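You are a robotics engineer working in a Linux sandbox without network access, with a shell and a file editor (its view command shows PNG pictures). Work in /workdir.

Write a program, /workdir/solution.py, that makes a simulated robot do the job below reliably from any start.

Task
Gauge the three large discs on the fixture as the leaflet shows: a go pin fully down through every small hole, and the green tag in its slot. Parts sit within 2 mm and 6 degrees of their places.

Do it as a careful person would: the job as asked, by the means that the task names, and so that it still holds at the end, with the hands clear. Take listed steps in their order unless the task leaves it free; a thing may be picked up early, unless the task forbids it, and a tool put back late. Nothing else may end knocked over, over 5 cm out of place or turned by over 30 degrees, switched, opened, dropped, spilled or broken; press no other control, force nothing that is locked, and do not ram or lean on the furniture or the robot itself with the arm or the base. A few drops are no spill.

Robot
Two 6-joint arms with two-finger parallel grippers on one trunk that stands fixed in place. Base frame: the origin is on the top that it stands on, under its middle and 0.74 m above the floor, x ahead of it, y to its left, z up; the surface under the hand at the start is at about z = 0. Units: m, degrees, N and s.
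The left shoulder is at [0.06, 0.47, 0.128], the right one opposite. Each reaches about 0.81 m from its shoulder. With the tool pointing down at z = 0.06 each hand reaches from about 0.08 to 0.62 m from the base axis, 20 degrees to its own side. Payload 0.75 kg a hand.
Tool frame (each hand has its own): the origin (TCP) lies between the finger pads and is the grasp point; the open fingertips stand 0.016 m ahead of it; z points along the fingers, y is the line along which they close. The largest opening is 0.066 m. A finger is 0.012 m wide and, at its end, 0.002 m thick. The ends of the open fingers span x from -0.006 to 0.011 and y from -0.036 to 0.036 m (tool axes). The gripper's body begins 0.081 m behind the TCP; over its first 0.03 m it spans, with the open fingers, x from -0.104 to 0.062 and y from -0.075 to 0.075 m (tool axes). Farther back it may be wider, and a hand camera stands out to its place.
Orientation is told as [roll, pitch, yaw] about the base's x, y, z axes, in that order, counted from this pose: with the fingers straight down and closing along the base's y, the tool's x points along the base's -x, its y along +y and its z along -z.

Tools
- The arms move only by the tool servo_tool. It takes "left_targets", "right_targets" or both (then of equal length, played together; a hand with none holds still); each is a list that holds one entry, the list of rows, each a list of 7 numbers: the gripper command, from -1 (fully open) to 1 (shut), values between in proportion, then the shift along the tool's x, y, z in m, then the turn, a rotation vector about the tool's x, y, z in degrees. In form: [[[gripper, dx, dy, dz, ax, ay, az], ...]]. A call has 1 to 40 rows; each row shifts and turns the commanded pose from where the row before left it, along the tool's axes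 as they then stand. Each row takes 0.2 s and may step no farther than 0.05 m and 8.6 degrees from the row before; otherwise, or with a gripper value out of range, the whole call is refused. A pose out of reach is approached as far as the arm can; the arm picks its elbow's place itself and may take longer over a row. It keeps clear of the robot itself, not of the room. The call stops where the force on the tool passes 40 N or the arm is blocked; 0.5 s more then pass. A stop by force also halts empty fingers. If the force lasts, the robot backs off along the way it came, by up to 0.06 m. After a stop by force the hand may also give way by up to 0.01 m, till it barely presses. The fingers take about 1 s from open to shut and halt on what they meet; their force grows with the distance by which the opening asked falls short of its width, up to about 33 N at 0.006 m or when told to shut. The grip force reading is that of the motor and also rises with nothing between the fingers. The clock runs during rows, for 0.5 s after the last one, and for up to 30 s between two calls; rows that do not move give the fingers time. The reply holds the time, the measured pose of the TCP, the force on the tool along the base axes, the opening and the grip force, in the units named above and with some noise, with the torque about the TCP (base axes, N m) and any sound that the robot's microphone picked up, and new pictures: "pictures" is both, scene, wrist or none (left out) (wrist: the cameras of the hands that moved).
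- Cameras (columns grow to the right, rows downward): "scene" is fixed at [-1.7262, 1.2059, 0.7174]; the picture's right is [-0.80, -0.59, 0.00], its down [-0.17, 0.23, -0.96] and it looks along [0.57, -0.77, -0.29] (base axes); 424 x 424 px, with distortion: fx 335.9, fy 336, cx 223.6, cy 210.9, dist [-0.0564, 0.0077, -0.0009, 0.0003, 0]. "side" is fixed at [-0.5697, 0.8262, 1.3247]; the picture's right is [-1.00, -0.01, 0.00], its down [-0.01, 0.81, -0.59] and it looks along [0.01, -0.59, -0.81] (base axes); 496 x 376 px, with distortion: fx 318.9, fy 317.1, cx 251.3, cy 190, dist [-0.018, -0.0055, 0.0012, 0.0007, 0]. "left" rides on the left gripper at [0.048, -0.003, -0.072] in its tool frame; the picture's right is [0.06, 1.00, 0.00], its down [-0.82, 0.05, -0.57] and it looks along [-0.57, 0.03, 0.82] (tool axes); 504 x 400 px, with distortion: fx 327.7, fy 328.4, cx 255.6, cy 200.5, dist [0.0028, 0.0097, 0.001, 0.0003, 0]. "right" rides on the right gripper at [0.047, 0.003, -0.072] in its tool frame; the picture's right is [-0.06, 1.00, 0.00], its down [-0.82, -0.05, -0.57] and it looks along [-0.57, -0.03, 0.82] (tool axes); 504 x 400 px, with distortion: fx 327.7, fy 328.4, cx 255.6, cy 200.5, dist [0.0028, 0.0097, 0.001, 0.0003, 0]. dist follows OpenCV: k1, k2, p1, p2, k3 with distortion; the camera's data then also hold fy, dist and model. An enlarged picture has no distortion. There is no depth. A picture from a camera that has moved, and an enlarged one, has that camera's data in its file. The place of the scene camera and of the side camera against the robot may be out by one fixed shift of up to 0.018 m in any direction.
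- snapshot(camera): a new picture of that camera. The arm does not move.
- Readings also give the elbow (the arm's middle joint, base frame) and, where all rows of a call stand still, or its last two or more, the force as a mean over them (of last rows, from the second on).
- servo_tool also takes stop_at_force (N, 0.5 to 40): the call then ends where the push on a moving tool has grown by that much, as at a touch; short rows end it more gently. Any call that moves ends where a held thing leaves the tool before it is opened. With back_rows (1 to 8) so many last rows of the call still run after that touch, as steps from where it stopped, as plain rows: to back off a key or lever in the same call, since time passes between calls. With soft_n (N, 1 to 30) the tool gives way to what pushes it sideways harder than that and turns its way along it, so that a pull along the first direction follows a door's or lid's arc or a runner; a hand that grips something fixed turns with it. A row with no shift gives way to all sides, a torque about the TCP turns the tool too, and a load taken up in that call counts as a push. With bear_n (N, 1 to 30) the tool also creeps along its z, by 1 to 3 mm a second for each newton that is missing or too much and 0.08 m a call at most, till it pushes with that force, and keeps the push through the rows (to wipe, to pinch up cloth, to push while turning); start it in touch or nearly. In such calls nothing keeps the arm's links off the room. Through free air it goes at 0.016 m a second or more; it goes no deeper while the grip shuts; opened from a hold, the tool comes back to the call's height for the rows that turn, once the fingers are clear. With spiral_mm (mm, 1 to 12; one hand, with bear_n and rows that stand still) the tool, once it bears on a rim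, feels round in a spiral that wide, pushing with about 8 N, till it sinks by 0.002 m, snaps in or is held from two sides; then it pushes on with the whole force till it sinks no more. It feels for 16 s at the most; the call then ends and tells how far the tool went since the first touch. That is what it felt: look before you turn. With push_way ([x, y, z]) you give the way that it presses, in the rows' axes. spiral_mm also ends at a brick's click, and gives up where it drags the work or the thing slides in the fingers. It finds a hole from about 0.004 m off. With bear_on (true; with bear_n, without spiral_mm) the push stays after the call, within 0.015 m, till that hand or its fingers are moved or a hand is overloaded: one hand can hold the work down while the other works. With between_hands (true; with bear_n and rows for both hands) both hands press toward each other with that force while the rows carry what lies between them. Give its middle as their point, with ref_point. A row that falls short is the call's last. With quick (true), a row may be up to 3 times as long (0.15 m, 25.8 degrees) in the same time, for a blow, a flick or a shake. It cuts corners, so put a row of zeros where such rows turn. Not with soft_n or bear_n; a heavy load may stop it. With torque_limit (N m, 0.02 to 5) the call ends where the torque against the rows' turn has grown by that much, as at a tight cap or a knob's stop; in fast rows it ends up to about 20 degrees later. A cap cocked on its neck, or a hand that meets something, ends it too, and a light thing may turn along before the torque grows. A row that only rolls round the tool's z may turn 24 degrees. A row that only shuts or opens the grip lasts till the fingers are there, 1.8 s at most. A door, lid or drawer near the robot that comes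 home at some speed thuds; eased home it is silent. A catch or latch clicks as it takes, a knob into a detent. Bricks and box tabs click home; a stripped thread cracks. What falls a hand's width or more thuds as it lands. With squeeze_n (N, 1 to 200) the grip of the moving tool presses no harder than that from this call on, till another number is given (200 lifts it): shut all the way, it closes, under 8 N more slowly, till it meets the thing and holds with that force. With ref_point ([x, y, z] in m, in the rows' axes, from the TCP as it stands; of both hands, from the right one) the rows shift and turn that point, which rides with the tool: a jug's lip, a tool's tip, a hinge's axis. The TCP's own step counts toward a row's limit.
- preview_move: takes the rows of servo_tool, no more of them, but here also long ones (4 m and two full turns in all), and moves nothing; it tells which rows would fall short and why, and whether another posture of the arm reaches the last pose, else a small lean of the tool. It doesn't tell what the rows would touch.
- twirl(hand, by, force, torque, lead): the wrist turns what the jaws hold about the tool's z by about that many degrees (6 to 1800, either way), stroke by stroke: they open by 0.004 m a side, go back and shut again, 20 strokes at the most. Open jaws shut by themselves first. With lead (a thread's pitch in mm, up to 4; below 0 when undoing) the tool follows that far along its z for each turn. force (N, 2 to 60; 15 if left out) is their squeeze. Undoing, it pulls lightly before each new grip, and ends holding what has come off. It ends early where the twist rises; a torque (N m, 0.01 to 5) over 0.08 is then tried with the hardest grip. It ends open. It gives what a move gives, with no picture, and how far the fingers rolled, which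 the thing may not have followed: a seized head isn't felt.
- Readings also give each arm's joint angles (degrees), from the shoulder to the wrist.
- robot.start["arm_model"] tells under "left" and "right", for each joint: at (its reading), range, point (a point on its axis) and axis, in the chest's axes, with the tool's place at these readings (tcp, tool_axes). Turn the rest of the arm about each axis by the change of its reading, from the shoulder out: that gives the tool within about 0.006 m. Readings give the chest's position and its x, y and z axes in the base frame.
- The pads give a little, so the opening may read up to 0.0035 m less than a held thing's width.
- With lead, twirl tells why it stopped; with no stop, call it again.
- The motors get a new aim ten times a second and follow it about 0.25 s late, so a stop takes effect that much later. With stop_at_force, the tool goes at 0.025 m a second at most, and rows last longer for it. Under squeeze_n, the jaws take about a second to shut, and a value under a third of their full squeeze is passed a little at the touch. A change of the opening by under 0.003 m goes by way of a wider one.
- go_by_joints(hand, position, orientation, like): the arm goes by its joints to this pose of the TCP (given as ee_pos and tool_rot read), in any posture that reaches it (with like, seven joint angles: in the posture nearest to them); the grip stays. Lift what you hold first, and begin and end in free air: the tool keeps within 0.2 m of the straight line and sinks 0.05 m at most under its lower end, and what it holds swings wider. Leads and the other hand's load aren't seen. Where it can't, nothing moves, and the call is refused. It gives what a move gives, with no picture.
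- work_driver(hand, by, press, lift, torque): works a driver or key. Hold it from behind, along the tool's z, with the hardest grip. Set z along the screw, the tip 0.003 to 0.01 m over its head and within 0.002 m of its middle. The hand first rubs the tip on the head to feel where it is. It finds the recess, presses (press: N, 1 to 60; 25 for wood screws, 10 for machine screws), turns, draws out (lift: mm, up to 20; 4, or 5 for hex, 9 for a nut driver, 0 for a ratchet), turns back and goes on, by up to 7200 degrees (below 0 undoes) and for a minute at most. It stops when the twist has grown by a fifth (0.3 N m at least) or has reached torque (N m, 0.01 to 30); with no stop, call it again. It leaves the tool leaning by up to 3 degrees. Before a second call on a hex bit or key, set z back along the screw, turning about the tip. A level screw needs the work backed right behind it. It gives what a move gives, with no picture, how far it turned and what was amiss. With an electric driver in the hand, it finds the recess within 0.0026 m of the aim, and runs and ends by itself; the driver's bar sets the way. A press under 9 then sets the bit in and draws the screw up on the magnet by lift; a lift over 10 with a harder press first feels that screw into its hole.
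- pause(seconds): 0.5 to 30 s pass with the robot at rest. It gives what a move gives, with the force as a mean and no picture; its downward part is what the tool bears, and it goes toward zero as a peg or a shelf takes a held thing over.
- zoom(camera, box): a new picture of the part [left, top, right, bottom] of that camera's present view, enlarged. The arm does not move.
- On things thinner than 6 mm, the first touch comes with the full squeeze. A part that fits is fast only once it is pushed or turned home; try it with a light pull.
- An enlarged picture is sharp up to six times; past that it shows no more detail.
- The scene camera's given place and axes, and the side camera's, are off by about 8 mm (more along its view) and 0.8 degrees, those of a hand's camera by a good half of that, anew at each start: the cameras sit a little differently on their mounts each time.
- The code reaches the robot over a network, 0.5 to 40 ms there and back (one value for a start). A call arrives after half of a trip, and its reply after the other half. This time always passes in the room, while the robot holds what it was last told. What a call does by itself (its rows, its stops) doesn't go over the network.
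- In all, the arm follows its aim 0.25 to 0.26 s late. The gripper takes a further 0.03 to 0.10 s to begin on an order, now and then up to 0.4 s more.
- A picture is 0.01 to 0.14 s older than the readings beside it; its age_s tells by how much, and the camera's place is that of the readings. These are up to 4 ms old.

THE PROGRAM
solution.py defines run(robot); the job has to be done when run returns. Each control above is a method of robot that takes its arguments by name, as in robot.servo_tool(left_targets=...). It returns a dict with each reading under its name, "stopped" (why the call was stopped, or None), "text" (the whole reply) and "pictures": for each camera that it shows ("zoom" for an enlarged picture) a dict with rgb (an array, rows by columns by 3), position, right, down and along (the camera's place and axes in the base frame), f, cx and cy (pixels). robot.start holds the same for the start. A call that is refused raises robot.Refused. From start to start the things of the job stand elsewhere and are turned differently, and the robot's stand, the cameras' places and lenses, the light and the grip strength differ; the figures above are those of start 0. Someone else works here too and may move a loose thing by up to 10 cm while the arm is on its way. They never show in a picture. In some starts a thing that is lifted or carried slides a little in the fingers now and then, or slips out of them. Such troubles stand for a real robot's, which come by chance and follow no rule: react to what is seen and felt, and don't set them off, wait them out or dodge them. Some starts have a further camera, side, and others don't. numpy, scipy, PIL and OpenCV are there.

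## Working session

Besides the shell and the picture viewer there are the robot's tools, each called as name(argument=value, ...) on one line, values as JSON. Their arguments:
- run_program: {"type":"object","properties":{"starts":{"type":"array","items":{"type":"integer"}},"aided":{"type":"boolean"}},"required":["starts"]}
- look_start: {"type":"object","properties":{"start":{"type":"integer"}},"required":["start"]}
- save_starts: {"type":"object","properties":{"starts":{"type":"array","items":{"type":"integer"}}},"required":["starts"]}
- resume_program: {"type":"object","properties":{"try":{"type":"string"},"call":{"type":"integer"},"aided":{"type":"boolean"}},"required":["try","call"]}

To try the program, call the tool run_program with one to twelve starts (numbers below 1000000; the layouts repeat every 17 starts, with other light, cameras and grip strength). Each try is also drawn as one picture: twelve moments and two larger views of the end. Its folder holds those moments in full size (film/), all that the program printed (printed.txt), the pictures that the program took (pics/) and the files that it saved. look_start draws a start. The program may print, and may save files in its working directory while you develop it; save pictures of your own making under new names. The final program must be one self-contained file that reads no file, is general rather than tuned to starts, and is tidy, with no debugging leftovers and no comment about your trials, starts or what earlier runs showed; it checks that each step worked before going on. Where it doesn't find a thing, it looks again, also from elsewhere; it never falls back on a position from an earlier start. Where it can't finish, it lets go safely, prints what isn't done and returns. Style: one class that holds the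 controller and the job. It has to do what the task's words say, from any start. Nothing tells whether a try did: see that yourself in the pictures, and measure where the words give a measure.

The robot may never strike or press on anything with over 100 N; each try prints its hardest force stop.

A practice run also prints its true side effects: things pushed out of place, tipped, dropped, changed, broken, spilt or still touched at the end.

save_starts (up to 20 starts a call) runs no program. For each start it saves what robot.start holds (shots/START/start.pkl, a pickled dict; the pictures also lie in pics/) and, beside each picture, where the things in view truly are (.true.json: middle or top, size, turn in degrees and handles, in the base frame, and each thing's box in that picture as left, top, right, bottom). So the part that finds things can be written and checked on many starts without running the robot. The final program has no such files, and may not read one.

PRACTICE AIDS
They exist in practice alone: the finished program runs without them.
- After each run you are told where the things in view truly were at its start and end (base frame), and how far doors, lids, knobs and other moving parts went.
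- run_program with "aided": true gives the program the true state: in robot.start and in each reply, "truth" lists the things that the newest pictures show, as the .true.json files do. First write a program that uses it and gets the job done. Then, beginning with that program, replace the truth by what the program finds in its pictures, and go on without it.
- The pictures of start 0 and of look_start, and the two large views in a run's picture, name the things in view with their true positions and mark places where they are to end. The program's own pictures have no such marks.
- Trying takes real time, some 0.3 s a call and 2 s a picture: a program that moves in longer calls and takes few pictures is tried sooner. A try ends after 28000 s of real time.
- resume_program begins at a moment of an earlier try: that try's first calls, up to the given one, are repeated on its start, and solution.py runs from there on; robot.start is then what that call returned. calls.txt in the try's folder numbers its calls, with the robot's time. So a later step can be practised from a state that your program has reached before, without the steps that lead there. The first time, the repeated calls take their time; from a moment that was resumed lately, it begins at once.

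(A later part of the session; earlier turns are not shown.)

```bash
cd /workdir && ls && ls src && cat src/a_head.py
```

```text
__pycache__
base.py
fake.py
g1.py
g2.py
g3.py
g4.py
g4b.py
g5.py
g6.py
g7.py
geo.py
lag.py
mk.sh
mkresume.py
mont.py
my
pics
runs
shots
show.py
solution.py
src
start0
t1.py
t2.py
t3.py
t4.py
t5.py
t6.py
t7.py
t8.py
a_head.py
b_job.py
c_dev.py
e1.py
e2.py
"""Hole check: a disc and three go pins on each nest of the fixture, then the tag in its slot.

Lengths are in mm and angles in degrees; poses are 4 x 4 matrices. All things are found by
laying their outlines over the pictures of the hand cameras. The same pictures tell how far
each arm truly is from its readings.
"""
from types import SimpleNamespace

import cv2
import numpy as np
from numpy.linalg import inv, norm
from scipy.ndimage import gaussian_filter1d, maximum_filter1d
from scipy.spatial.transform import Rotation

HANDS = ("left", "right")
SIDE = {"left": 1.0, "right": -1.0}

# The arm and its hand.
UPPER_ARM, ELBOW_CRANK, FOREARM, HAND = 305.85, 11.227, 300.0, 199.7
JOINT_LOW = np.array([-170.0, -100.0, 35.0, -120.0, 12.0, -168.0])
JOINT_HIGH = np.array([170.0, 66.0, 172.0, 120.0, 122.0, 168.0])
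OPEN = 66.0
FINGERTIP = 16.0
PINCH = np.array([2.5, 0.0, 8.0])

# The parts, each with its origin in the middle of its foot.
DISC_RADIUS, DISC_HEIGHT, HOLE_CIRCLE, HOLE_RADIUS = 21.9, 5.0, 15.73, 3.04
PIN_LENGTH, SHANK_LENGTH, SHANK_RADIUS, HANDLE_RADIUS = 50.0, 18.0, 2.65, 6.0
TAG_HALF_WIDTH, TAG_HALF_THICK, TAG_HEIGHT = 25.0, 1.2, 56.0

# The three stations: half depth, half width and height of the plate, and the places on it.
PLATES = {"fixture": (42.0, 150.0, 16.7), "rack": (57.5, 57.5, 16.5), "stand": (72.5, 75.0, 9.2)}
NESTS = ((0.0, 110.0), (0.0, 30.0), (0.0, -50.0))
NEST_RADIUS, NEST_TOP, SPIGOT_TOP = 20.75, 32.0, 40.4
SLOT, SLOT_TOP, SLOT_FLOOR = (10.0, -113.0), 34.0, 18.0
PEGS = ((40.0, 40.0), (-35.0, 40.0), (-35.0, -40.0))
PEG_SEAT, PEG_TOP = 24.0, 31.1
TAG_HOLDER, TAG_HOLDER_TOP, TAG_HOLDER_FLOOR = (40.0, -38.0), 22.0, 13.0
RACK_HOLES = tuple((x, y) for x in (-36.0, 0.0, 36.0) for y in (-36.0, 0.0, 36.0))
RACK_FLOOR = 5.0


# ---------------------------------------------------------------- poses and the arm

def pose(shift=(0, 0, 0), turn=(0, 0, 0)):
    """The pose with that origin and that rotation vector."""
    result = np.eye(4)
    result[:3, :3] = Rotation.from_rotvec(np.radians(turn)).as_matrix()
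    result[:3, 3] = shift
    return result


def twist(of):
    """Shift and rotation vector of a pose."""
    return np.r_[of[:3, 3], np.degrees(Rotation.from_matrix(of[:3, :3]).as_rotvec())]


def upright(xy, z=0.0, yaw=0.0):
    return pose((xy[0], xy[1], z), (0, 0, yaw))


def raised(of, by):
    return pose((0, 0, by)) @ of


def carry(by, points):
    return np.asarray(points, float) @ by[:3, :3].T + by[:3, 3]


def wrap(angle, period=360.0):
    return (angle + period / 2) % period - period / 2


def bearing(vector):
    return np.degrees(np.arctan2(vector[1], vector[0]))


def towards(angle):
    return np.array([np.cos(np.radians(angle)), np.sin(np.radians(angle))])


def tilt(of):
    return np.degrees(np.arccos(np.clip(of[2, 2], -1, 1)))


def hand_pose(point, heading, lean):
    """The tool pinching at a point, its fingers leaning from plumb towards a heading."""
    return pose(point, (0, 0, heading)) @ pose(turn=(0, 180 - lean, 0)) @ pose(-PINCH)


def forward(arm, q):
    """The tool's pose at six joint angles."""
    spin = -SIDE[arm.name]
    upper, fore = np.radians([q[1] + ELBOW_CRANK, q[1] + q[2]])
    wrist = (UPPER_ARM * np.sin(upper) + FOREARM * np.sin(fore), 0,
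             UPPER_ARM * np.cos(upper) + FOREARM * np.cos(fore))
    hand = np.eye(4)
    hand[:3, :3] = Rotation.from_euler("ZYZ", [spin * q[3], q[4], spin * q[5]], True).as_matrix()
    hand[:3, 3] = HAND * hand[:3, 2]
    return pose(arm.shoulder, (0, 0, spin * q[0])) @ pose(wrist, (0, q[1] + q[2], 0)) @ hand


def inverse(arm, tool):
    """The six joint angles for a pose of the tool, with the elbow up."""
    spin = -SIDE[arm.name]
    wrist = tool[:3, 3] - HAND * tool[:3, 2] - arm.shoulder
    cosine = (wrist @ wrist - UPPER_ARM ** 2 - FOREARM ** 2) / (2 * UPPER_ARM * FOREARM)
    bend = np.arccos(np.clip(cosine, -1, 1))
    upper = (np.arctan2(norm(wrist[:2]), wrist[2])
             - np.arctan2(FOREARM * np.sin(bend), UPPER_ARM + FOREARM * np.cos(bend)))
    waist, upper, bend = bearing(wrist), np.degrees(upper), np.degrees(bend)
    forearm = Rotation.from_euler("ZY", [waist, upper + bend], True)
    roll, pitch, turn = (forearm.inv() * Rotation.from_matrix(tool[:3, :3])).as_euler("ZYZ", True)
    return np.array([spin * waist, upper - ELBOW_CRANK, bend + ELBOW_CRANK,
                     spin * roll, pitch, spin * turn])


# ---------------------------------------------------------------- outlines of the things
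# A shape is a list of edges and a list of convex solids that may hide them. Each row of an
# edge is a point, the way along the edge, the contrast (1: brighter on its left, -1: darker,
# 0: either) and how far off the model may be there. Each row of a solid is a bounding plane.

def ring(xy, z, radius, contrast=0, slop=0.1):
    angle = np.linspace(0, 2 * np.pi, int(12 + 2.5 * radius), endpoint=False)
    c, s, one = np.cos(angle), np.sin(angle), np.ones_like(angle)
    return np.c_[xy[0] + radius * c, xy[1] + radius * s, z * one, -s, c, 0 * one,
                 contrast * one, slop * one]


def stroke(start, end, contrast=0, slop=0.1, spacing=2.5):
    start, way = np.asarray(start, float), np.subtract(end, start)
    count = int(norm(way) / spacing) + 1
    points = start + np.outer((np.arange(count) + 0.5) / count, way)
    return np.c_[points, np.tile(np.r_[way / norm(way), contrast, slop], (count, 1))]


def frame(xy, z, half_x, half_y, contrast=0, slop=0.1, corner=0.0):
    """A level rectangle without its corners."""
    ends = [np.array([xy[0] + i * half_x, xy[1] + j * half_y, z])
            for i, j in ((-1, -1), (1, -1), (1, 1), (-1, 1), (-1, -1))]
    cuts = [corner * (b - a) / norm(b - a) for a, b in zip(ends, ends[1:])]
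    return np.vstack([stroke(a + cut, b - cut, contrast, slop)
                      for a, b, cut in zip(ends, ends[1:], cuts)])


def flanks(eye, low, high, radius, slop):
    """The two outlines of a cylinder round the z axis."""
    half = np.degrees(np.arccos(min(radius / norm(eye[:2]), 1.0)))
    sides = [radius * towards(bearing(eye) + sign * half) for sign in (-1, 1)]
    return np.vstack([stroke((*xy, low), (*xy, high), 0, slop, 1.5) for xy in sides])


def drum(xy, low, high, radius):
    sides = [(*towards(a), 0, -radius - towards(a) @ xy) for a in range(0, 360, 20)]
    return np.array(sides + [(0, 0, -1, low), (0, 0, 1, -high)])


def block(xy, low, high, half_x, half_y):
    return np.array([(1, 0, 0, -xy[0] - half_x), (-1, 0, 0, xy[0] - half_x),
                     (0, 1, 0, -xy[1] - half_y), (0, -1, 0, xy[1] - half_y),
                     (0, 0, -1, low), (0, 0, 1, -high)], float)


def hole_places(xy=(0.0, 0.0)):
    return [np.add(xy, HOLE_CIRCLE * towards(angle)) for angle in (120, 0, 240)]


def disc_shape(eye):
    edges = [ring((0, 0), DISC_HEIGHT - 0.15, DISC_RADIUS - 0.15, 0, 0.2),
             ring((0, 0), DISC_HEIGHT, 8.92, -1, 0.05)]
    edges += [ring(xy, DISC_HEIGHT, HOLE_RADIUS, 0, 0.05) for xy in hole_places()]
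    return edges, [drum((0, 0), 0, DISC_HEIGHT, DISC_RADIUS)]


def pin_shape(eye):
    def half(edge, sign):
        return edge[sign * edge[:, :2] @ eye[:2] > 0.3 * norm(edge[0, :2]) * norm(eye[:2])]
    edges = [flanks(eye, SHANK_LENGTH + 2, PIN_LENGTH - 2, HANDLE_RADIUS - 0.07, 0.1),
             flanks(eye, 2, SHANK_LENGTH - 1, SHANK_RADIUS, 0.05),
             half(ring((0, 0), PIN_LENGTH - 0.3, HANDLE_RADIUS - 0.4, 0, 0.15), -1),
             half(ring((0, 0), SHANK_LENGTH + 0.3, HANDLE_RADIUS - 0.4, 0, 0.15), 1),
             half(ring((0, 0), 0.3, SHANK_RADIUS - 0.3, 0, 0.1), 1)]
    return edges, [drum((0, 0), SHANK_LENGTH + 0.3, PIN_LENGTH - 0.3, HANDLE_RADIUS),
                   drum((0, 0), 0.3, SHANK_LENGTH, SHANK_RADIUS)]


def tag_shape(eye):
    near_x, near_y = np.copysign([TAG_HALF_THICK, TAG_HALF_WIDTH], eye[:2])
    edges = [frame((0, 0), z, TAG_HALF_THICK, TAG_HALF_WIDTH, 0, 0.15) for z in (0, TAG_HEIGHT)]
    corners = [(near_x, -near_y), (-near_x, near_y), (near_x, near_y)]
    edges += [stroke((*xy, 1), (*xy, TAG_HEIGHT - 1), 0, 0.15) for xy in corners]
    return edges, [block((0, 0), 0, TAG_HEIGHT, TAG_HALF_THICK, TAG_HALF_WIDTH)]


PART_SHAPES = {"disc": disc_shape, "pin": pin_shape, "tag": tag_shape}


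def station_shape(name):
    half_x, half_y, top = PLATES[name]
    edges = [frame((0, 0), top, half_x, half_y, 0 if name == "fixture" else 1, 0.25, 4)]
    solids = [block((0, 0), 0, top, half_x, half_y)]
    if name == "fixture":
        for xy in NESTS:
            edges += [ring(xy, NEST_TOP, NEST_RADIUS, 1, 0.12), ring(xy, SPIGOT_TOP, 4.25, 0, 0.2)]
            edges += [ring(hole, NEST_TOP, 2.8, -1) for hole in hole_places(xy)]
            solids += [drum(xy, top, NEST_TOP, NEST_RADIUS), drum(xy, top, SPIGOT_TOP, 6)]
        edges += [frame(SLOT, SLOT_TOP, 9, 31, 1, 0.25, 3), frame(SLOT, SLOT_TOP, 1.55, 25.6, -1, 0.25)]
        solids.append(block(SLOT, top, SLOT_TOP, 9, 31))
    elif name == "stand":
        for xy in PEGS:
            edges.append(ring(xy, PEG_TOP, 4.25))
            solids += [drum(xy, top, PEG_SEAT, 12), drum(xy, top, PEG_TOP, 5)]
        edges.append(frame(TAG_HOLDER, TAG_HOLDER_TOP, 9, 31, 0, 0.3, 3))
        solids.append(block(TAG_HOLDER, top, TAG_HOLDER_TOP, 9, 31))
    else:
        edges += [ring(xy, top + 0.3, 3.3, -1, 0.15) for xy in RACK_HOLES]
    if name != "fixture":
        edges.append(frame((0, 0), 0.3, half_x, half_y, 0, 0.4, 4))
    return edges, solids


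def placed(shape, at):
    edges = [np.c_[carry(at, e[:, :3]), e[:, 3:6] @ at[:3, :3].T, e[:, 6:]] for e in shape[0]]
    return edges, [solid @ inv(at) for solid in shape[1]]


def finger_outline(opening, side):
    """Corners of a finger's outline as the hand camera sees it, in the tool's frame."""
    y = opening / 2 - 0.075
    corners = np.array([(17.2, y + 22.1, -29), (8.53, y + 1.6, FINGERTIP), (8.53, y, FINGERTIP),
                        (-1.47, y, FINGERTIP), (-21.4, y + 5.6, -39)])
    return corners * (1, side, 1)


# ---------------------------------------------------------------- pictures

def make_view(picture):
    rgb = np.asarray(picture["rgb"], np.float32)
    return SimpleNamespace(
        rgb=cv2.GaussianBlur(rgb, (0, 0), 0.6), free=np.ones(rgb.shape[:2], np.uint8),
        focal=np.array([picture["f"], picture.get("fy", picture["f"])]),
        centre=np.array([picture["cx"], picture["cy"]]), dist=picture.get("dist", np.zeros(5)))


def project(view, points):
    """Pixels of points given in the camera's frame."""
    x, y = np.moveaxis(points[..., :2] / np.maximum(points[..., 2:], 1.0), -1, 0)
    k1, k2, p1, p2, _ = view.dist
    r2 = np.minimum(x * x + y * y, 1.5)
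    near = r2 < 1.5
    scale = 1 + k1 * r2 + k2 * r2 * r2
    bent = np.stack([x * scale + near * (2 * p1 * x * y + p2 * (r2 + 2 * x * x)),
                     y * scale + near * (2 * p2 * x * y + p1 * (r2 + 2 * y * y))], -1)
    return np.clip(view.centre + view.focal * bent, -2e4, 2e4)


def sample(image, pixels, border=cv2.BORDER_CONSTANT):
    """Values of an image at a grid or a list of pixels."""
    grid = np.asarray(pixels, np.float32)
    values = cv2.remap(image, grid.reshape(len(grid), -1, 2), None, cv2.INTER_LINEAR, None, border)
    return values.reshape(grid.shape[:-1] + image.shape[2:])


def cover(view, corners):
    """Mark a polygon, given in the camera's frame, and a margin round it as not free."""
    polygon = [project(view, corners).round().astype(np.int32)]
    cv2.fillPoly(view.free, polygon, 0)
    cv2.polylines(view.free, polygon, True, 0, int(4 + view.focal[0] / 100))


def unhidden(points, eye, solids):
    """Which points the eye sees past the solids."""
    seen = np.ones(len(points), bool)
    for solid in solids:
        at_eye = solid[:, :3] @ eye + solid[:, 3] + 0.25
        rate = (points - eye) @ solid[:, :3].T
        rate[np.abs(rate) < 1e-9] = 1e-9
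        crossing = -at_eye / rate
        enters = np.where(rate < 0, crossing, 0).max(1)
        leaves = np.where(rate > 0, crossing, 1).min(1)
        seen &= enters >= np.minimum(leaves, 1)
    return seen


def visible_edges(view, edges, at):
    """The rows of edges that lie in the free part of a view, their pixels and left normals."""
    points = carry(at, edges[:, :3])
    pixels = project(view, points)
    along = project(view, carry(at, edges[:, :3] + 0.1 * edges[:, 3:6])) - pixels
    length = norm(along, axis=1) + 1e-9
    size = np.array(view.free.shape[::-1])
    keep = np.all((pixels > 3) & (pixels < size - 4), 1) & (points[:, 2] > 15)
    keep &= length * points[:, 2] / view.focal[0] > 0.015
    if keep.any():
        keep &= sample(view.free, pixels) > 0
    normals = along[:, ::-1] * (1, -1) / length[:, None]
    return edges[keep], pixels[keep], normals[keep]


def edges_across(view, pixels, normals, contrast, reach):
    """Offsets and strengths of the four clearest steps in colour along each normal."""
    steps = np.arange(-np.ceil(reach) - 3, np.ceil(reach) + 3.1, 0.5)
    line = pixels[:, None] + steps[:, None] * normals[:, None]
    aside = normals[:, None, ::-1] * (1, -1)
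    colour = sum(sample(view.rgb, line + k * aside, cv2.BORDER_REPLICATE) for k in (-1, 0, 1)) / 3
    slope = 2 * gaussian_filter1d(colour, 1.4, axis=1, order=1)
    strength = norm(slope, axis=2) / np.sqrt(3)
    before, after = np.roll(strength, 1, 1), np.roll(strength, -1, 1)
    peak = (strength > before) & (strength >= after) & (np.abs(steps) <= reach + 1)
    peak &= (strength > 1.8) & (strength > 0.3 * maximum_filter1d(strength, 21, axis=1))
    peak &= (contrast[:, None] * slope.sum(2) >= 0) & (sample(view.free, line) > 0)
    offsets = steps + 0.25 * (before - after) / np.minimum(before + after - 2 * strength, -1e-6)
    best = np.argsort(-strength * peak, axis=1)[:, :4]
    return np.take_along_axis(offsets * peak, best, 1), np.take_along_axis(strength * peak, best, 1)


def slide_onto(view, shape, at, reach):
    """Shift a shape across the view, by up to reach pixels, to where most edges lie under it."""
    edges = np.vstack(shape[0])
    edges = edges[unhidden(edges[:, :3], inv(at)[:3, 3], shape[1])]
    edges, pixels, normals = visible_edges(view, edges, at)
    if len(edges) < 10:
        return at
    soft = cv2.GaussianBlur(view.rgb, (0, 0), 1.6)
    across, down = (cv2.Sobel(soft, -1, *order, scale=0.125) * view.free[..., None]
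                    for order in ((1, 0), (0, 1)))
    depth = carry(at, edges[:, :3])[:, 2]
    ticks = np.arange(-(reach // 2), reach // 2 + 1) * 2.0
    shifts = np.stack(np.meshgrid(ticks, ticks), -1).reshape(-1, 2)
    grid = pixels[:, None] + shifts * (np.median(depth) / depth)[:, None, None]
    gx, gy = sample(across, grid), sample(down, grid)
    nx, ny = normals.astype(np.float32).T[:, :, None, None]
    slope, skew = gx * nx + gy * ny, gx * ny - gy * nx
    strength = np.maximum(norm(slope, axis=2) - norm(skew, axis=2), 0)
    strength *= edges[:, 6:7] * slope.sum(2) >= 0
    score = (strength / (strength + 6)).sum(0) * (1 - 0.1 * (norm(shifts, axis=1) / reach) ** 2)
    return pose((*(shifts[score.argmax()] * np.median(depth) / view.focal), 0)) @ at


def fit_shape(views, shape, at, doubt, pivot=np.eye(4), reaches=(8, 4, 2), expected=None):
    """Refine the pose of a shape in the camera's frame so that its edges lie on those seen.

    doubt is how far it may be from the expected pose, along and about the pivot's axes.
    Gives the pose, its covariance at the pivot, and the number and share of edges that fit.
    """
    all_edges = np.vstack(shape[0])
    expected = at if expected is None else expected
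    prior = np.diag(1.0 / np.square(doubt))
    result = SimpleNamespace(pose=at, covariance=inv(prior), count=0, share=0.0)
    for reach in reaches:
        in_sight = all_edges[unhidden(all_edges[:, :3], inv(at)[:3, 3], shape[1])]
        nudged = [at @ pivot @ pose(d[:3], d[3:]) @ inv(pivot) for d in 0.01 * np.eye(6)]
        found = []
        for view in views:
            edges, pixels, normals = visible_edges(view, in_sight, at)
            if len(edges) == 0:
                continue
            span = reach * np.sqrt(view.focal[0] / 330)
            rates = [((project(view, carry(p, edges[:, :3])) - pixels) * normals).sum(1) / 0.01
                     for p in nudged]
            blur = np.hypot(0.35, edges[:, 7] * view.focal[0] / carry(at, edges[:, :3])[:, 2])
            found.append((*edges_across(view, pixels, normals, edges[:, 6], span),
                          np.transpose(rates), blur, np.full(len(edges), span)))
        if sum(len(item[0]) for item in found) < 12:
            return SimpleNamespace(pose=at, covariance=inv(prior), count=0, share=0.0)
        offsets, strength, rates, blur, span = (np.concatenate(c) for c in zip(*found))
        so_far = twist(inv(pivot) @ inv(expected) @ at @ pivot)
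        step = np.zeros(6)
        for share in (0.5, 0.4, 0.3, 0.2, 0.15, 0.1):
            width = np.hypot(blur, share * span)[:, None]
            miss = offsets - (rates @ step)[:, None]
            weight = strength / (strength + 4) * np.exp(-0.25 * (miss / width) ** 2)
            weight /= (weight.sum(1, keepdims=True) + 0.15) * 3 * width ** 2
            information = rates.T @ (rates * weight.sum(1)[:, None]) + prior
            step = np.linalg.solve(information, rates.T @ (weight * offsets).sum(1) - prior @ so_far)
        at = at @ pivot @ pose(step[:3], step[3:]) @ inv(pivot)
        miss = np.abs(offsets - (rates @ step)[:, None])
        fits = ((miss < 2 * blur[:, None]) & (strength > 0)).any(1)
        result = SimpleNamespace(pose=at, covariance=inv(information), count=fits.sum(),
                                 share=fits.mean())
    return result


def plate_candidates(view, camera, name, around):
    """Likely poses of a station's plate: patches of its size and shade that the bench surrounds."""
    half_x, half_y, top = PLATES[name]
    cell = 3.0
    ticks = np.arange(-130, 131) * cell
    xs, ys = np.meshgrid(around[0] + ticks, around[1] + ticks)
    pixels = project(view, carry(inv(camera), np.stack([xs, ys, np.full_like(xs, top)], -1)))
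    known = sample(view.free, pixels) > 0
    colour = sample(cv2.GaussianBlur(view.rgb, (0, 0), 1.0), pixels) + 1
    red, green, blue = np.moveaxis(colour, -1, 0)
    bench = known & (blue > 1.45 * red) & (blue > 1.1 * green)
    if bench.sum() < 100:
        return []
    pale = green > np.median(green[bench])
    match = np.where(pale == (name != "fixture"), 1.0, 0.3 if name == "fixture" else -0.3)
    inside = (known * np.where(bench, -1.0, match)).astype(np.float32)
    outside = (known * np.where(bench, 0.5, -2.0)).astype(np.float32)
    reach = int(np.hypot(half_x + 18, half_y + 18) / cell) + 1
    u, v = np.meshgrid(*[np.arange(-reach, reach + 1) * cell] * 2)
    found = []
    for yaw in range(-90, 90, 4):
        c, s = towards(yaw)
        beyond = np.maximum(np.abs(c * u + s * v) - half_x, np.abs(c * v - s * u) - half_y)
        plate, border = np.float32(beyond < 0), np.float32((beyond > 3) & (beyond < 18))
        score = (cv2.filter2D(inside, -1, plate) + cv2.filter2D(outside, -1, border)) / plate.sum()
        peaks = (score == cv2.dilate(score, np.ones((25, 25)))) & (score > 0.35)
        found += [(s, x, y, yaw) for s, x, y in zip(score[peaks], xs[peaks], ys[peaks])]
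    kept = []
    for _, x, y, yaw in sorted(found, reverse=True):
        if len(kept) < 3 and all(np.hypot(x - k[0], y - k[1]) > 60 for k in kept):
            kept.append((x, y, yaw))
    turns = {"fixture": (0, 180), "rack": (0,), "stand": (0, 90, 180, 270)}[name]
    return [upright((x, y), 0, yaw + turn) for x, y, yaw in kept for turn in turns]
```

```bash
cd /workdir && cat src/b_job.py
```

```text
# ---------------------------------------------------------------- the job

# How each part is held: the point pinched, the opening on the way there, the lean liked
# best, and the turn after which the part looks the same again.
GRIPS = {
    "disc": SimpleNamespace(height=6.0, back=0.0, width=2 * DISC_RADIUS, opening=62.0, lean=5, period=120),
    "pin": SimpleNamespace(height=36.0, back=0.0, width=2 * HANDLE_RADIUS, opening=26.0, lean=20, period=10),
    "tag": SimpleNamespace(height=38.0, back=13.0, width=2 * TAG_HALF_THICK, opening=24.0, lean=20, period=180),
}
DETOUR = np.array([-0.6, -1.6, -1.2, 1.2, -1.2, 1.2])
WOBBLE = np.array([1.2, 1.2, 1.2, 0.5, 0.5, 0.5])
TRAVEL_HEIGHT = 135.0
SEARCH_POINTS = {"stand": ((190, 300), (80, 280), (300, 320), (280, 440), (200, 180)),
                 "rack": ((200, -290), (80, -280), (310, -300), (280, -440), (200, -180)),
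                 "fixture": ((210, 0), (130, 0), (290, 0), (210, 90), (210, -90))}


def read_pose(reading, hand):
    tool = pose(1000 * np.array(reading[hand + "_ee_pos"]))
    tool[:3, :3] = Rotation.from_euler("xyz", reading[hand + "_tool_rot"], True).as_matrix() * (-1, 1, -1)
    return tool


def strain(arm, tool):
    """A cost that passes 1 where a joint is at its limit or the hand near the robot's pole or foot."""
    q = inverse(arm, tool)
    body = carry(tool, [(x, y, -90) for x, y in ((0, 75), (0, -75), (-104, 30), (-104, -30), (62, 0))]
                 + [(0, 0, -HAND)])
    from_pole = norm(body[:, :2], axis=1).min() - 35
    from_foot = norm(body - np.minimum(arm.shoulder, np.c_[np.full((6, 2), np.inf), body[:, 2]]), axis=1).min() - 85
    room = np.r_[(q - JOINT_LOW) / 6, (JOINT_HIGH - q) / 6, from_pole / 10, from_foot / 10]
    return np.exp(-room).sum()


class GaugeJob:
    """Controls both arms and does the job."""

    def __init__(self, robot):
        self.robot = robot
        self.reading = robot.start
        self.state = np.zeros(39)
        self.doubt = np.diag(np.r_[np.tile(np.r_[[2.5] * 6, [5.0] * 3, WOBBLE], 2), [100.0] * 9] ** 2)
        self.arms = [SimpleNamespace(name=hand, shoulder=np.array([60, SIDE[hand] * 470, 128.0]),
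                                     states=np.arange(15) + 15 * index, aim=read_pose(robot.start, hand),
                                     trim=np.zeros(6), opening=OPEN, mount=None, held=None)
                     for index, hand in enumerate(HANDS)]
        self.fixture, self.rack, self.stand = (
            SimpleNamespace(name=name, states=np.arange(3) + 30 + 3 * index) for index, name in enumerate(PLATES))
        supply = ([("disc", self.stand, upright(xy, PEG_SEAT)) for xy in PEGS]
                  + [("pin", self.rack, upright(xy, RACK_FLOOR)) for xy in RACK_HOLES]
                  + [("tag", self.stand, upright(TAG_HOLDER, TAG_HOLDER_FLOOR))])
        self.parts = [SimpleNamespace(kind=kind, home=home, pose=at, turn_known=False)
                      for kind, home, at in supply]

    # ------------------------------------------------------------ where things truly are

    def tool(self, arm, state=None):
        error = (self.state if state is None else state)[arm.states]
        q = inverse(arm, read_pose(self.reading, arm.name))
        return pose(error[6:9]) @ forward(arm, q + error[:6]) @ pose(error[9:12], error[12:])

    def joints_for(self, arm, tool):
        """The joint readings at which the tool truly has that pose."""
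        error = self.state[arm.states]
        return inverse(arm, pose(-error[6:9]) @ tool @ inv(pose(error[9:12], error[12:]))) - error[:6]

    def camera(self, arm, state=None):
        return self.tool(arm, state) @ arm.mount

    def place_of(self, station, state=None):
        x, y, yaw = (self.state if state is None else state)[station.states]
        return upright((x, y), 0, yaw)

    def width(self, arm):
        return 1000 * self.reading[arm.name + "_gripper_width"]

    def forget(self, arm, travel):
        """The farther an arm has moved, the less the last picture tells about its error."""
        kept = np.exp(-(travel + 2.0) / 150)
        joints, local = arm.states[:6], arm.states[9:]
        self.state[local] *= kept
        self.doubt[local] *= kept
        self.doubt[:, local] *= kept
        self.doubt[local, local] += (1 - kept ** 2) * WOBBLE ** 2
        self.doubt[joints, joints] += (1 - kept) * 0.05 ** 2

    def learn(self, arm, station, fit, pivot):
        """Kalman step: take in the pose at which the hand camera has seen a station."""
        def miss(state):
            return twist(inv(fit.pose @ pivot) @ inv(self.camera(arm, state)) @ self.place_of(station, state) @ pivot)
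        noise = fit.covariance + np.diag([0.05] * 3 + [0.08] * 3) ** 2
        state = self.state
        for _ in range(3):
            error, rates = miss(state), np.zeros((6, len(state)))
            for index in np.r_[arm.states, station.states]:
                rates[:, index] = (miss(state + 0.01 * np.eye(len(state))[index]) - error) / 0.01
            gain = self.doubt @ rates.T @ inv(rates @ self.doubt @ rates.T + noise)
            state = self.state - gain @ (error + rates @ (self.state - state))
        rest = np.eye(len(state)) - gain @ rates
        self.state, self.doubt = state, rest @ self.doubt @ rest.T + gain @ noise @ gain.T

    # ------------------------------------------------------------ moving

    def drive(self, arm, aims, **options):
        """Play one row for each commanded pose. Tells why the call was stopped, if it was."""
        for first in range(0, len(aims), 40):
            rows, before = [], read_pose(self.reading, arm.name)
            for aim in aims[first:first + 40]:
                step = twist(inv(arm.aim) @ aim)
                shift, turn = step[:3].round(1), step[3:].round(2)
                arm.aim = arm.aim @ pose(shift, turn)
                rows.append(np.r_[1 - 2 * arm.opening / OPEN, shift / 1000, turn].tolist())
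            self.reading = self.robot.servo_tool(**{arm.name + "_targets": [rows]}, **options)
            after = read_pose(self.reading, arm.name)
            self.forget(arm, norm(twist(inv(before) @ after) * (1, 1, 1, 3, 3, 3)))
            if self.reading["stopped"] or options or norm(after[:3, 3] - arm.aim[:3, 3]) > 35:
                arm.aim = after
            if self.reading["stopped"]:
                break
        return self.reading["stopped"]

    def aim_for(self, arm, tool):
        return forward(arm, self.joints_for(arm, tool) + arm.trim)

    def glide(self, arm, aims, pace=35.0, rest=1, **options):
        """Go through commanded poses in straight lines."""
        path = [arm.aim]
        for aim in aims:
            start = path[-1]
            step = twist(inv(start) @ aim)
            count = int(max(norm(step[:3]) / pace, norm(step[3:]) / 8)) + 1
            path += [start @ pose(*np.split(step * (k + 1) / count, 2)) for k in range(count)]
        return self.drive(arm, path[1:] + path[-1:] * rest, **options)

    def move(self, arm, *tools, **how):
        return self.glide(arm, [self.aim_for(arm, tool) for tool in tools], **how)

    def shift(self, arm, *ways, **how):
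        """Shift the commanded pose by each of these ways from where it is now."""
        return self.glide(arm, [pose(way) @ arm.aim for way in ways], **how)

    def travel(self, arm, goal):
        """Go to a pose over the top of all things."""
        ends = [raised(end, max(TRAVEL_HEIGHT - end[2, 3], 0)) for end in (self.tool(arm), goal)]
        return self.move(arm, *ends, goal)

    def settle(self, arm, goal, within, point=PINCH, tries=6):
        """Land on a pose until a point of the tool is within (level, upright, turn) of its place.

        Every joint arrives from the same side each time, so that its friction repeats."""
        for attempt in range(tries):
            tool = self.tool(arm)
            off = carry(tool, point) - carry(goal, point)
            errors = np.array([norm(off[:2]), abs(off[2]), norm(twist(inv(goal) @ tool)[3:])])
            if np.all(errors < np.array(within) * (1 + attempt / tries)):
                return True
            q = self.joints_for(arm, goal)
            if self.drive(arm, [forward(arm, q + arm.trim + share * DETOUR)
                                for share in (0.5, 1, 1, 0.66, 0.33, 0, 0)]):
                return False
            short = q - inverse(arm, read_pose(self.reading, arm.name))
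            arm.trim = np.clip(arm.trim + max(0.8 / (attempt + 1), 0.35) * short, -5, 5)
        return False

    def set_fingers(self, arm, opening):
        arm.opening = opening
        self.drive(arm, [arm.aim] * 2)

    def park(self, arm):
        self.travel(arm, hand_pose((215, SIDE[arm.name] * 410, 190), -SIDE[arm.name] * 30, 0))

    # ------------------------------------------------------------ looking

    def fit_mount(self, arm):
        """Find from the outline of the open fingers how the camera sits on the hand."""
        picture = self.robot.snapshot(camera=arm.name)["pictures"][arm.name]
        told = pose(1000 * np.array(picture["position"]))
        told[:3, :3] = Rotation.from_matrix(np.c_[picture["right"], picture["down"], picture["along"]]).as_matrix()
        told = inv(read_pose(self.reading, arm.name)) @ told
        outlines = [finger_outline(self.width(arm), side) for side in (1, -1)]
        shape = [stroke(a, b, 0, 0.02, 1.0) for corners in outlines for a, b in zip(corners, corners[1:])], []
        view = make_view(picture)
        starts = [slide_onto(view, shape, raised(inv(told), depth), 40) for depth in range(-12, 13, 6)]
        fit = max((fit_shape([view], shape, at, [6, 6, 8, 0.5, 0.5, 0.5], told, (10, 5, 3, 2), inv(told))
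                   for at in starts), key=lambda fit: fit.share)
        arm.mount = inv(fit.pose)
        return fit.share > 0.8

    def views(self, arm, focus=None, radius=32.0):
        """The hand camera's picture and, with a point to focus on, an enlarged one round it."""
        views = [make_view(self.robot.snapshot(camera=arm.name)["pictures"][arm.name])]
        if focus is not None:
            point = carry(inv(self.camera(arm)), focus)
            size = np.array(views[0].free.shape[::-1])
            half = size * np.clip(radius * views[0].focal[0] / max(point[2], 1) / size[0], 0.1, 0.4)
            middle = np.clip(project(views[0], point), half, size - half)
            box = np.r_[middle - half, middle + half].round().astype(int).tolist()
            views.append(make_view(self.robot.zoom(camera=arm.name, box=box)["pictures"]["zoom"]))
        for view in views:
            for side in (1, -1):
                corners = finger_outline(self.width(arm), side)
                corners = np.vstack([corners, corners[-1] + (-25, 0, -25), corners[-1] + (-25, side * 90, -25),
                                     corners[0] + (5, side * 50, 0)])
                cover(view, carry(inv(arm.mount), corners))
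        return views

    def part_shape(self, part, at):
        edges, solids = PART_SHAPES[part.kind](inv(at)[:3, 3])
        return edges[:2] if part.kind == "disc" and not part.turn_known else edges, solids

    def scene(self, arm, station, at, without=None):
        """The shape of a station with its parts; what the hand holds may hide it."""
        edges, solids = station_shape(station.name)
        for part in self.parts:
            if part is not without and part.home is station:
                shape = placed(self.part_shape(part, at @ part.pose), part.pose)
                edges, solids = edges + shape[0], solids + shape[1]
            elif part is not without and part is arm.held:
                seen = inv(arm.mount) @ part.pose
                solids += [solid - (0, 0, 0, 1.2) for solid in placed(self.part_shape(part, seen), inv(at) @ seen)[1]]
        return edges, solids

    def fit_station(self, arm, station, views, at, reach=0):
        """Fit a station from a first guess. Gives the fit and the pivot of its covariance."""
        if reach:
            at = slide_onto(views[0], self.scene(arm, station, at), at, reach)
        pivot = inv(at) @ inv(arm.mount) @ pose((0, 0, 30))
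        doubt = [8.0] * 3 + [4.0] * 3 if reach else [3.0] * 3 + [1.2] * 3
        rough = fit_shape(views[:1], self.scene(arm, station, at), at, doubt, pivot,
                          (12, 8, 4) if reach else (8, 4)).pose
        return fit_shape(views, self.scene(arm, station, rough), rough, doubt, pivot, (3, 2), at), pivot

    def track(self, arm, station, views):
        """Find a station near where it is expected and learn from that."""
        at = inv(self.camera(arm)) @ self.place_of(station)
        fit, pivot = max((self.fit_station(arm, station, views, at, reach) for reach in (0, 30)),
                         key=lambda found: found[0].count * found[0].share)
        if fit.share < 0.45 or fit.count < 40:
            return False
        self.learn(arm, station, fit, pivot)
        return True

    def viewpoint(self, arm, target, distance, heading=None):
        """A comfortable pose from which the hand camera sees a point between and over the fingertips."""
        radial = bearing(target - arm.shoulder)
        options = []
        for lean in range(-20, 35, 5):
            for turn in (radial + np.arange(-60, 61, 20) if heading is None else [heading]):
                tool = hand_pose((0, 0, 0), turn, lean)
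                tool = pose(target - carry(tool @ arm.mount, (0, -0.15 * distance, distance))) @ tool
                options.append((strain(arm, tool) + lean / 100 + abs(turn - radial) / 500, tool))
        return min(options, key=lambda option: option[0])[1]

    def find(self, arm, station):
        """Search the bench for a station."""
        points = list(SEARCH_POINTS[station.name])
        for _ in range(10):
            xy = points.pop(0)
            self.travel(arm, self.viewpoint(arm, np.r_[xy, 15.0], 310))
            views, camera = self.views(arm), self.camera(arm)
            guesses = plate_candidates(views[0], camera, station.name, xy)
            fits = [self.fit_station(arm, station, views, inv(camera) @ guess, 24) for guess in guesses]
            if fits:
                fit, pivot = max(fits, key=lambda found: found[0].count * found[0].share)
                place = camera @ fit.pose
                if fit.share > 0.55 and fit.count > 200 and tilt(place) < 12:
                    self.state[station.states] = (*place[:2, 3], bearing(place[:, 0]))
                    self.doubt[station.states, station.states] += 100.0 ** 2
                    self.learn(arm, station, fit, pivot)
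                    return
                if norm(guesses[0][:2, 3] - xy) > 30 and isinstance(xy, tuple):
                    points.insert(0, guesses[0][:2, 3])
            if not points:
                break
        raise RuntimeError(f"the {station.name} was not found")

    def fit_disc(self, arm, part, views):
        """Measure how a disc lies on its peg or nest. Gives the share of its edges that fit."""
        station = inv(self.camera(arm)) @ self.place_of(part.home)
        solids = self.scene(arm, part.home, station, part)[1]
        turns = (0,) if part.turn_known else range(0, 120, 10)
        fits = []
        for turn in turns:
            guess = part.pose @ pose(turn=(0, 0, turn))
            edges, own = disc_shape(None)
            fits.append(fit_shape(views, (edges, own + placed(([], solids), inv(guess))[1]), station @ guess,
                                  [0.5, 0.5, 0.2, 0.3, 0.3, 6], reaches=(5, 3, 2)))
        fit = max(fits, key=lambda fit: fit.count)
        if fit.share > 0.55:
            part.pose, part.turn_known = inv(station) @ fit.pose, True
        return fit.share

    def fit_held(self, arm, views):
        """Measure how the held part sits in the fingers."""
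        part = arm.held
        at = inv(arm.mount) @ part.pose
        pivot = inv(part.pose) @ pose(PINCH)
        fit = fit_shape(views, self.part_shape(part, at), at, [1.5, 1, 1.5, 3, 4, 3], pivot, (8, 5, 3))
        fit = fit_shape(views, self.part_shape(part, fit.pose), fit.pose, [1.5, 1, 1.5, 3, 4, 3], pivot, (3, 2), at)
        if fit.share > 0.5:
            part.pose = arm.mount @ fit.pose
        return fit.share > 0.5

    # ------------------------------------------------------------ handling the parts

    def best_turn(self, arm, kind, in_hand, seat):
        """The cost and the pose of a seat, turned as suits the arm, for a part held so."""
        options, fixture = [], self.place_of(self.fixture)
        for turn in range(0, 360, GRIPS[kind].period):
            turned = seat @ pose(turn=(0, 0, turn))
            tool = fixture @ turned @ inv(in_hand)
            heading = bearing(tool[:, 1]) - 90
            askew = wrap(heading - (bearing(tool[:3, 3] - arm.shoulder) - SIDE[arm.name] * 90) / 2)
            if abs(askew) <= 90:
                options.append((strain(arm, tool) + strain(arm, raised(tool, 60)) + (askew / 80) ** 2, turned))
        return min(options, key=lambda option: option[0])

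    def plan_grip(self, arm, part, seat):
        """The tool's pose in the part's frame that suits both the pick and the seat."""
        style, options = GRIPS[part.kind], []
        source = self.place_of(part.home) @ part.pose
        for lean in range(0, 50, 5):
            placing = None
            for heading in ((-90, 90) if part.kind == "tag" else range(-180, 180, 10)):
                grip = hand_pose((*(-style.back * towards(heading)), style.height), heading, lean)
                tool = source @ grip
                askew = wrap(bearing(tool[:, 1]) - 90 - bearing(tool[:3, 3] - arm.shoulder))
                if abs(askew) > 100:
                    continue
                if placing is None or part.kind != "pin":
                    placing = self.best_turn(arm, part.kind, inv(grip), seat)[0]
                options.append((2 * strain(arm, tool) + placing + (askew / 130) ** 2
                                + ((lean - style.lean) / 30) ** 2, grip))
        return min(options, key=lambda option: option[0])[1]

    def pick(self, arm, part, seat):
        style, station = GRIPS[part.kind], part.home

        def source():
            return self.place_of(station) @ part.pose

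        arm.opening = OPEN
        grip = self.plan_grip(arm, part, seat)
        self.travel(arm, raised(source() @ grip, 70))
        views = self.views(arm)
        if not self.track(arm, station, views):
            raise RuntimeError("lost")
        if part.kind == "disc":
            self.fit_disc(arm, part, views)
        arm.opening = style.opening
        clear = {"disc": 18, "pin": 32, "tag": 36}[part.kind]
        self.move(arm, raised(source() @ grip, clear))
        self.settle(arm, raised(source() @ grip, clear), (2, 4, 2))
        self.track(arm, station, self.views(arm))
        self.move(arm, source() @ grip, pace=12)
        self.track(arm, station, self.views(arm))
        self.settle(arm, source() @ grip, (1, 1, 1))
        views = self.views(arm, carry(source(), (0, 0, 0.6 * style.height)), 36)
        self.track(arm, station, views)
        self.set_fingers(arm, 0)
        self.track(arm, station, self.views(arm))
        part.pose, part.home, arm.held = inv(self.tool(arm)) @ source(), arm, part
        self.shift(arm, (0, 0, 25), pace=6, rest=0)
        self.shift(arm, (0, 0, 50))
        self.fit_held(arm, self.views(arm, carry(self.tool(arm) @ part.pose, (0, 0, 0.4 * style.height))))

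    def hover(self, arm, seat, gap, within):
        """Bring the held part over its seat, look, and correct until it is there."""
        part = arm.held
        for _ in range(5):
            views = self.views(arm, carry(self.tool(arm) @ part.pose, (0, 0, 0)))
            self.fit_held(arm, views)
            self.track(arm, self.fixture, views)
            before = self.reading
            self.settle(arm, raised(self.place_of(self.fixture) @ seat @ inv(part.pose), gap), within,
                        part.pose[:3, 3], 10)
            if self.reading is before:
                break

    def offset(self, arm, seat):
        """The held part's pose in the frame of its seat."""
        return inv(self.place_of(self.fixture) @ seat) @ self.tool(arm) @ arm.held.pose

    def lower(self, arm, seat):
        """Go down in steps until the part is home or the hand no longer follows. Gives the height left."""
        height, pressed = self.offset(arm, seat)[2, 3], 0.0
        while height > 0.3 and pressed < 7:
            step = min(height + 3, 12 - pressed, 9)
            self.shift(arm, (0, 0, -step), pace=2.5)
            before, height = height, self.offset(arm, seat)[2, 3]
            pressed = max(pressed + step - (before - height), 0)
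        return height

    def get_ready(self):
        for arm in self.arms:
            self.park(arm)
            self.fit_mount(arm)
        left, right = self.arms
        self.find(right, self.rack)
        self.park(right)
        self.find(left, self.fixture)
        self.find(left, self.stand)
        self.travel(left, self.viewpoint(left, carry(self.place_of(self.stand), (-10, 10, 30)), 200))
        views = self.views(left)
        self.track(left, self.stand, views)
        for part in self.parts[:3]:
            self.fit_disc(left, part, views)
```

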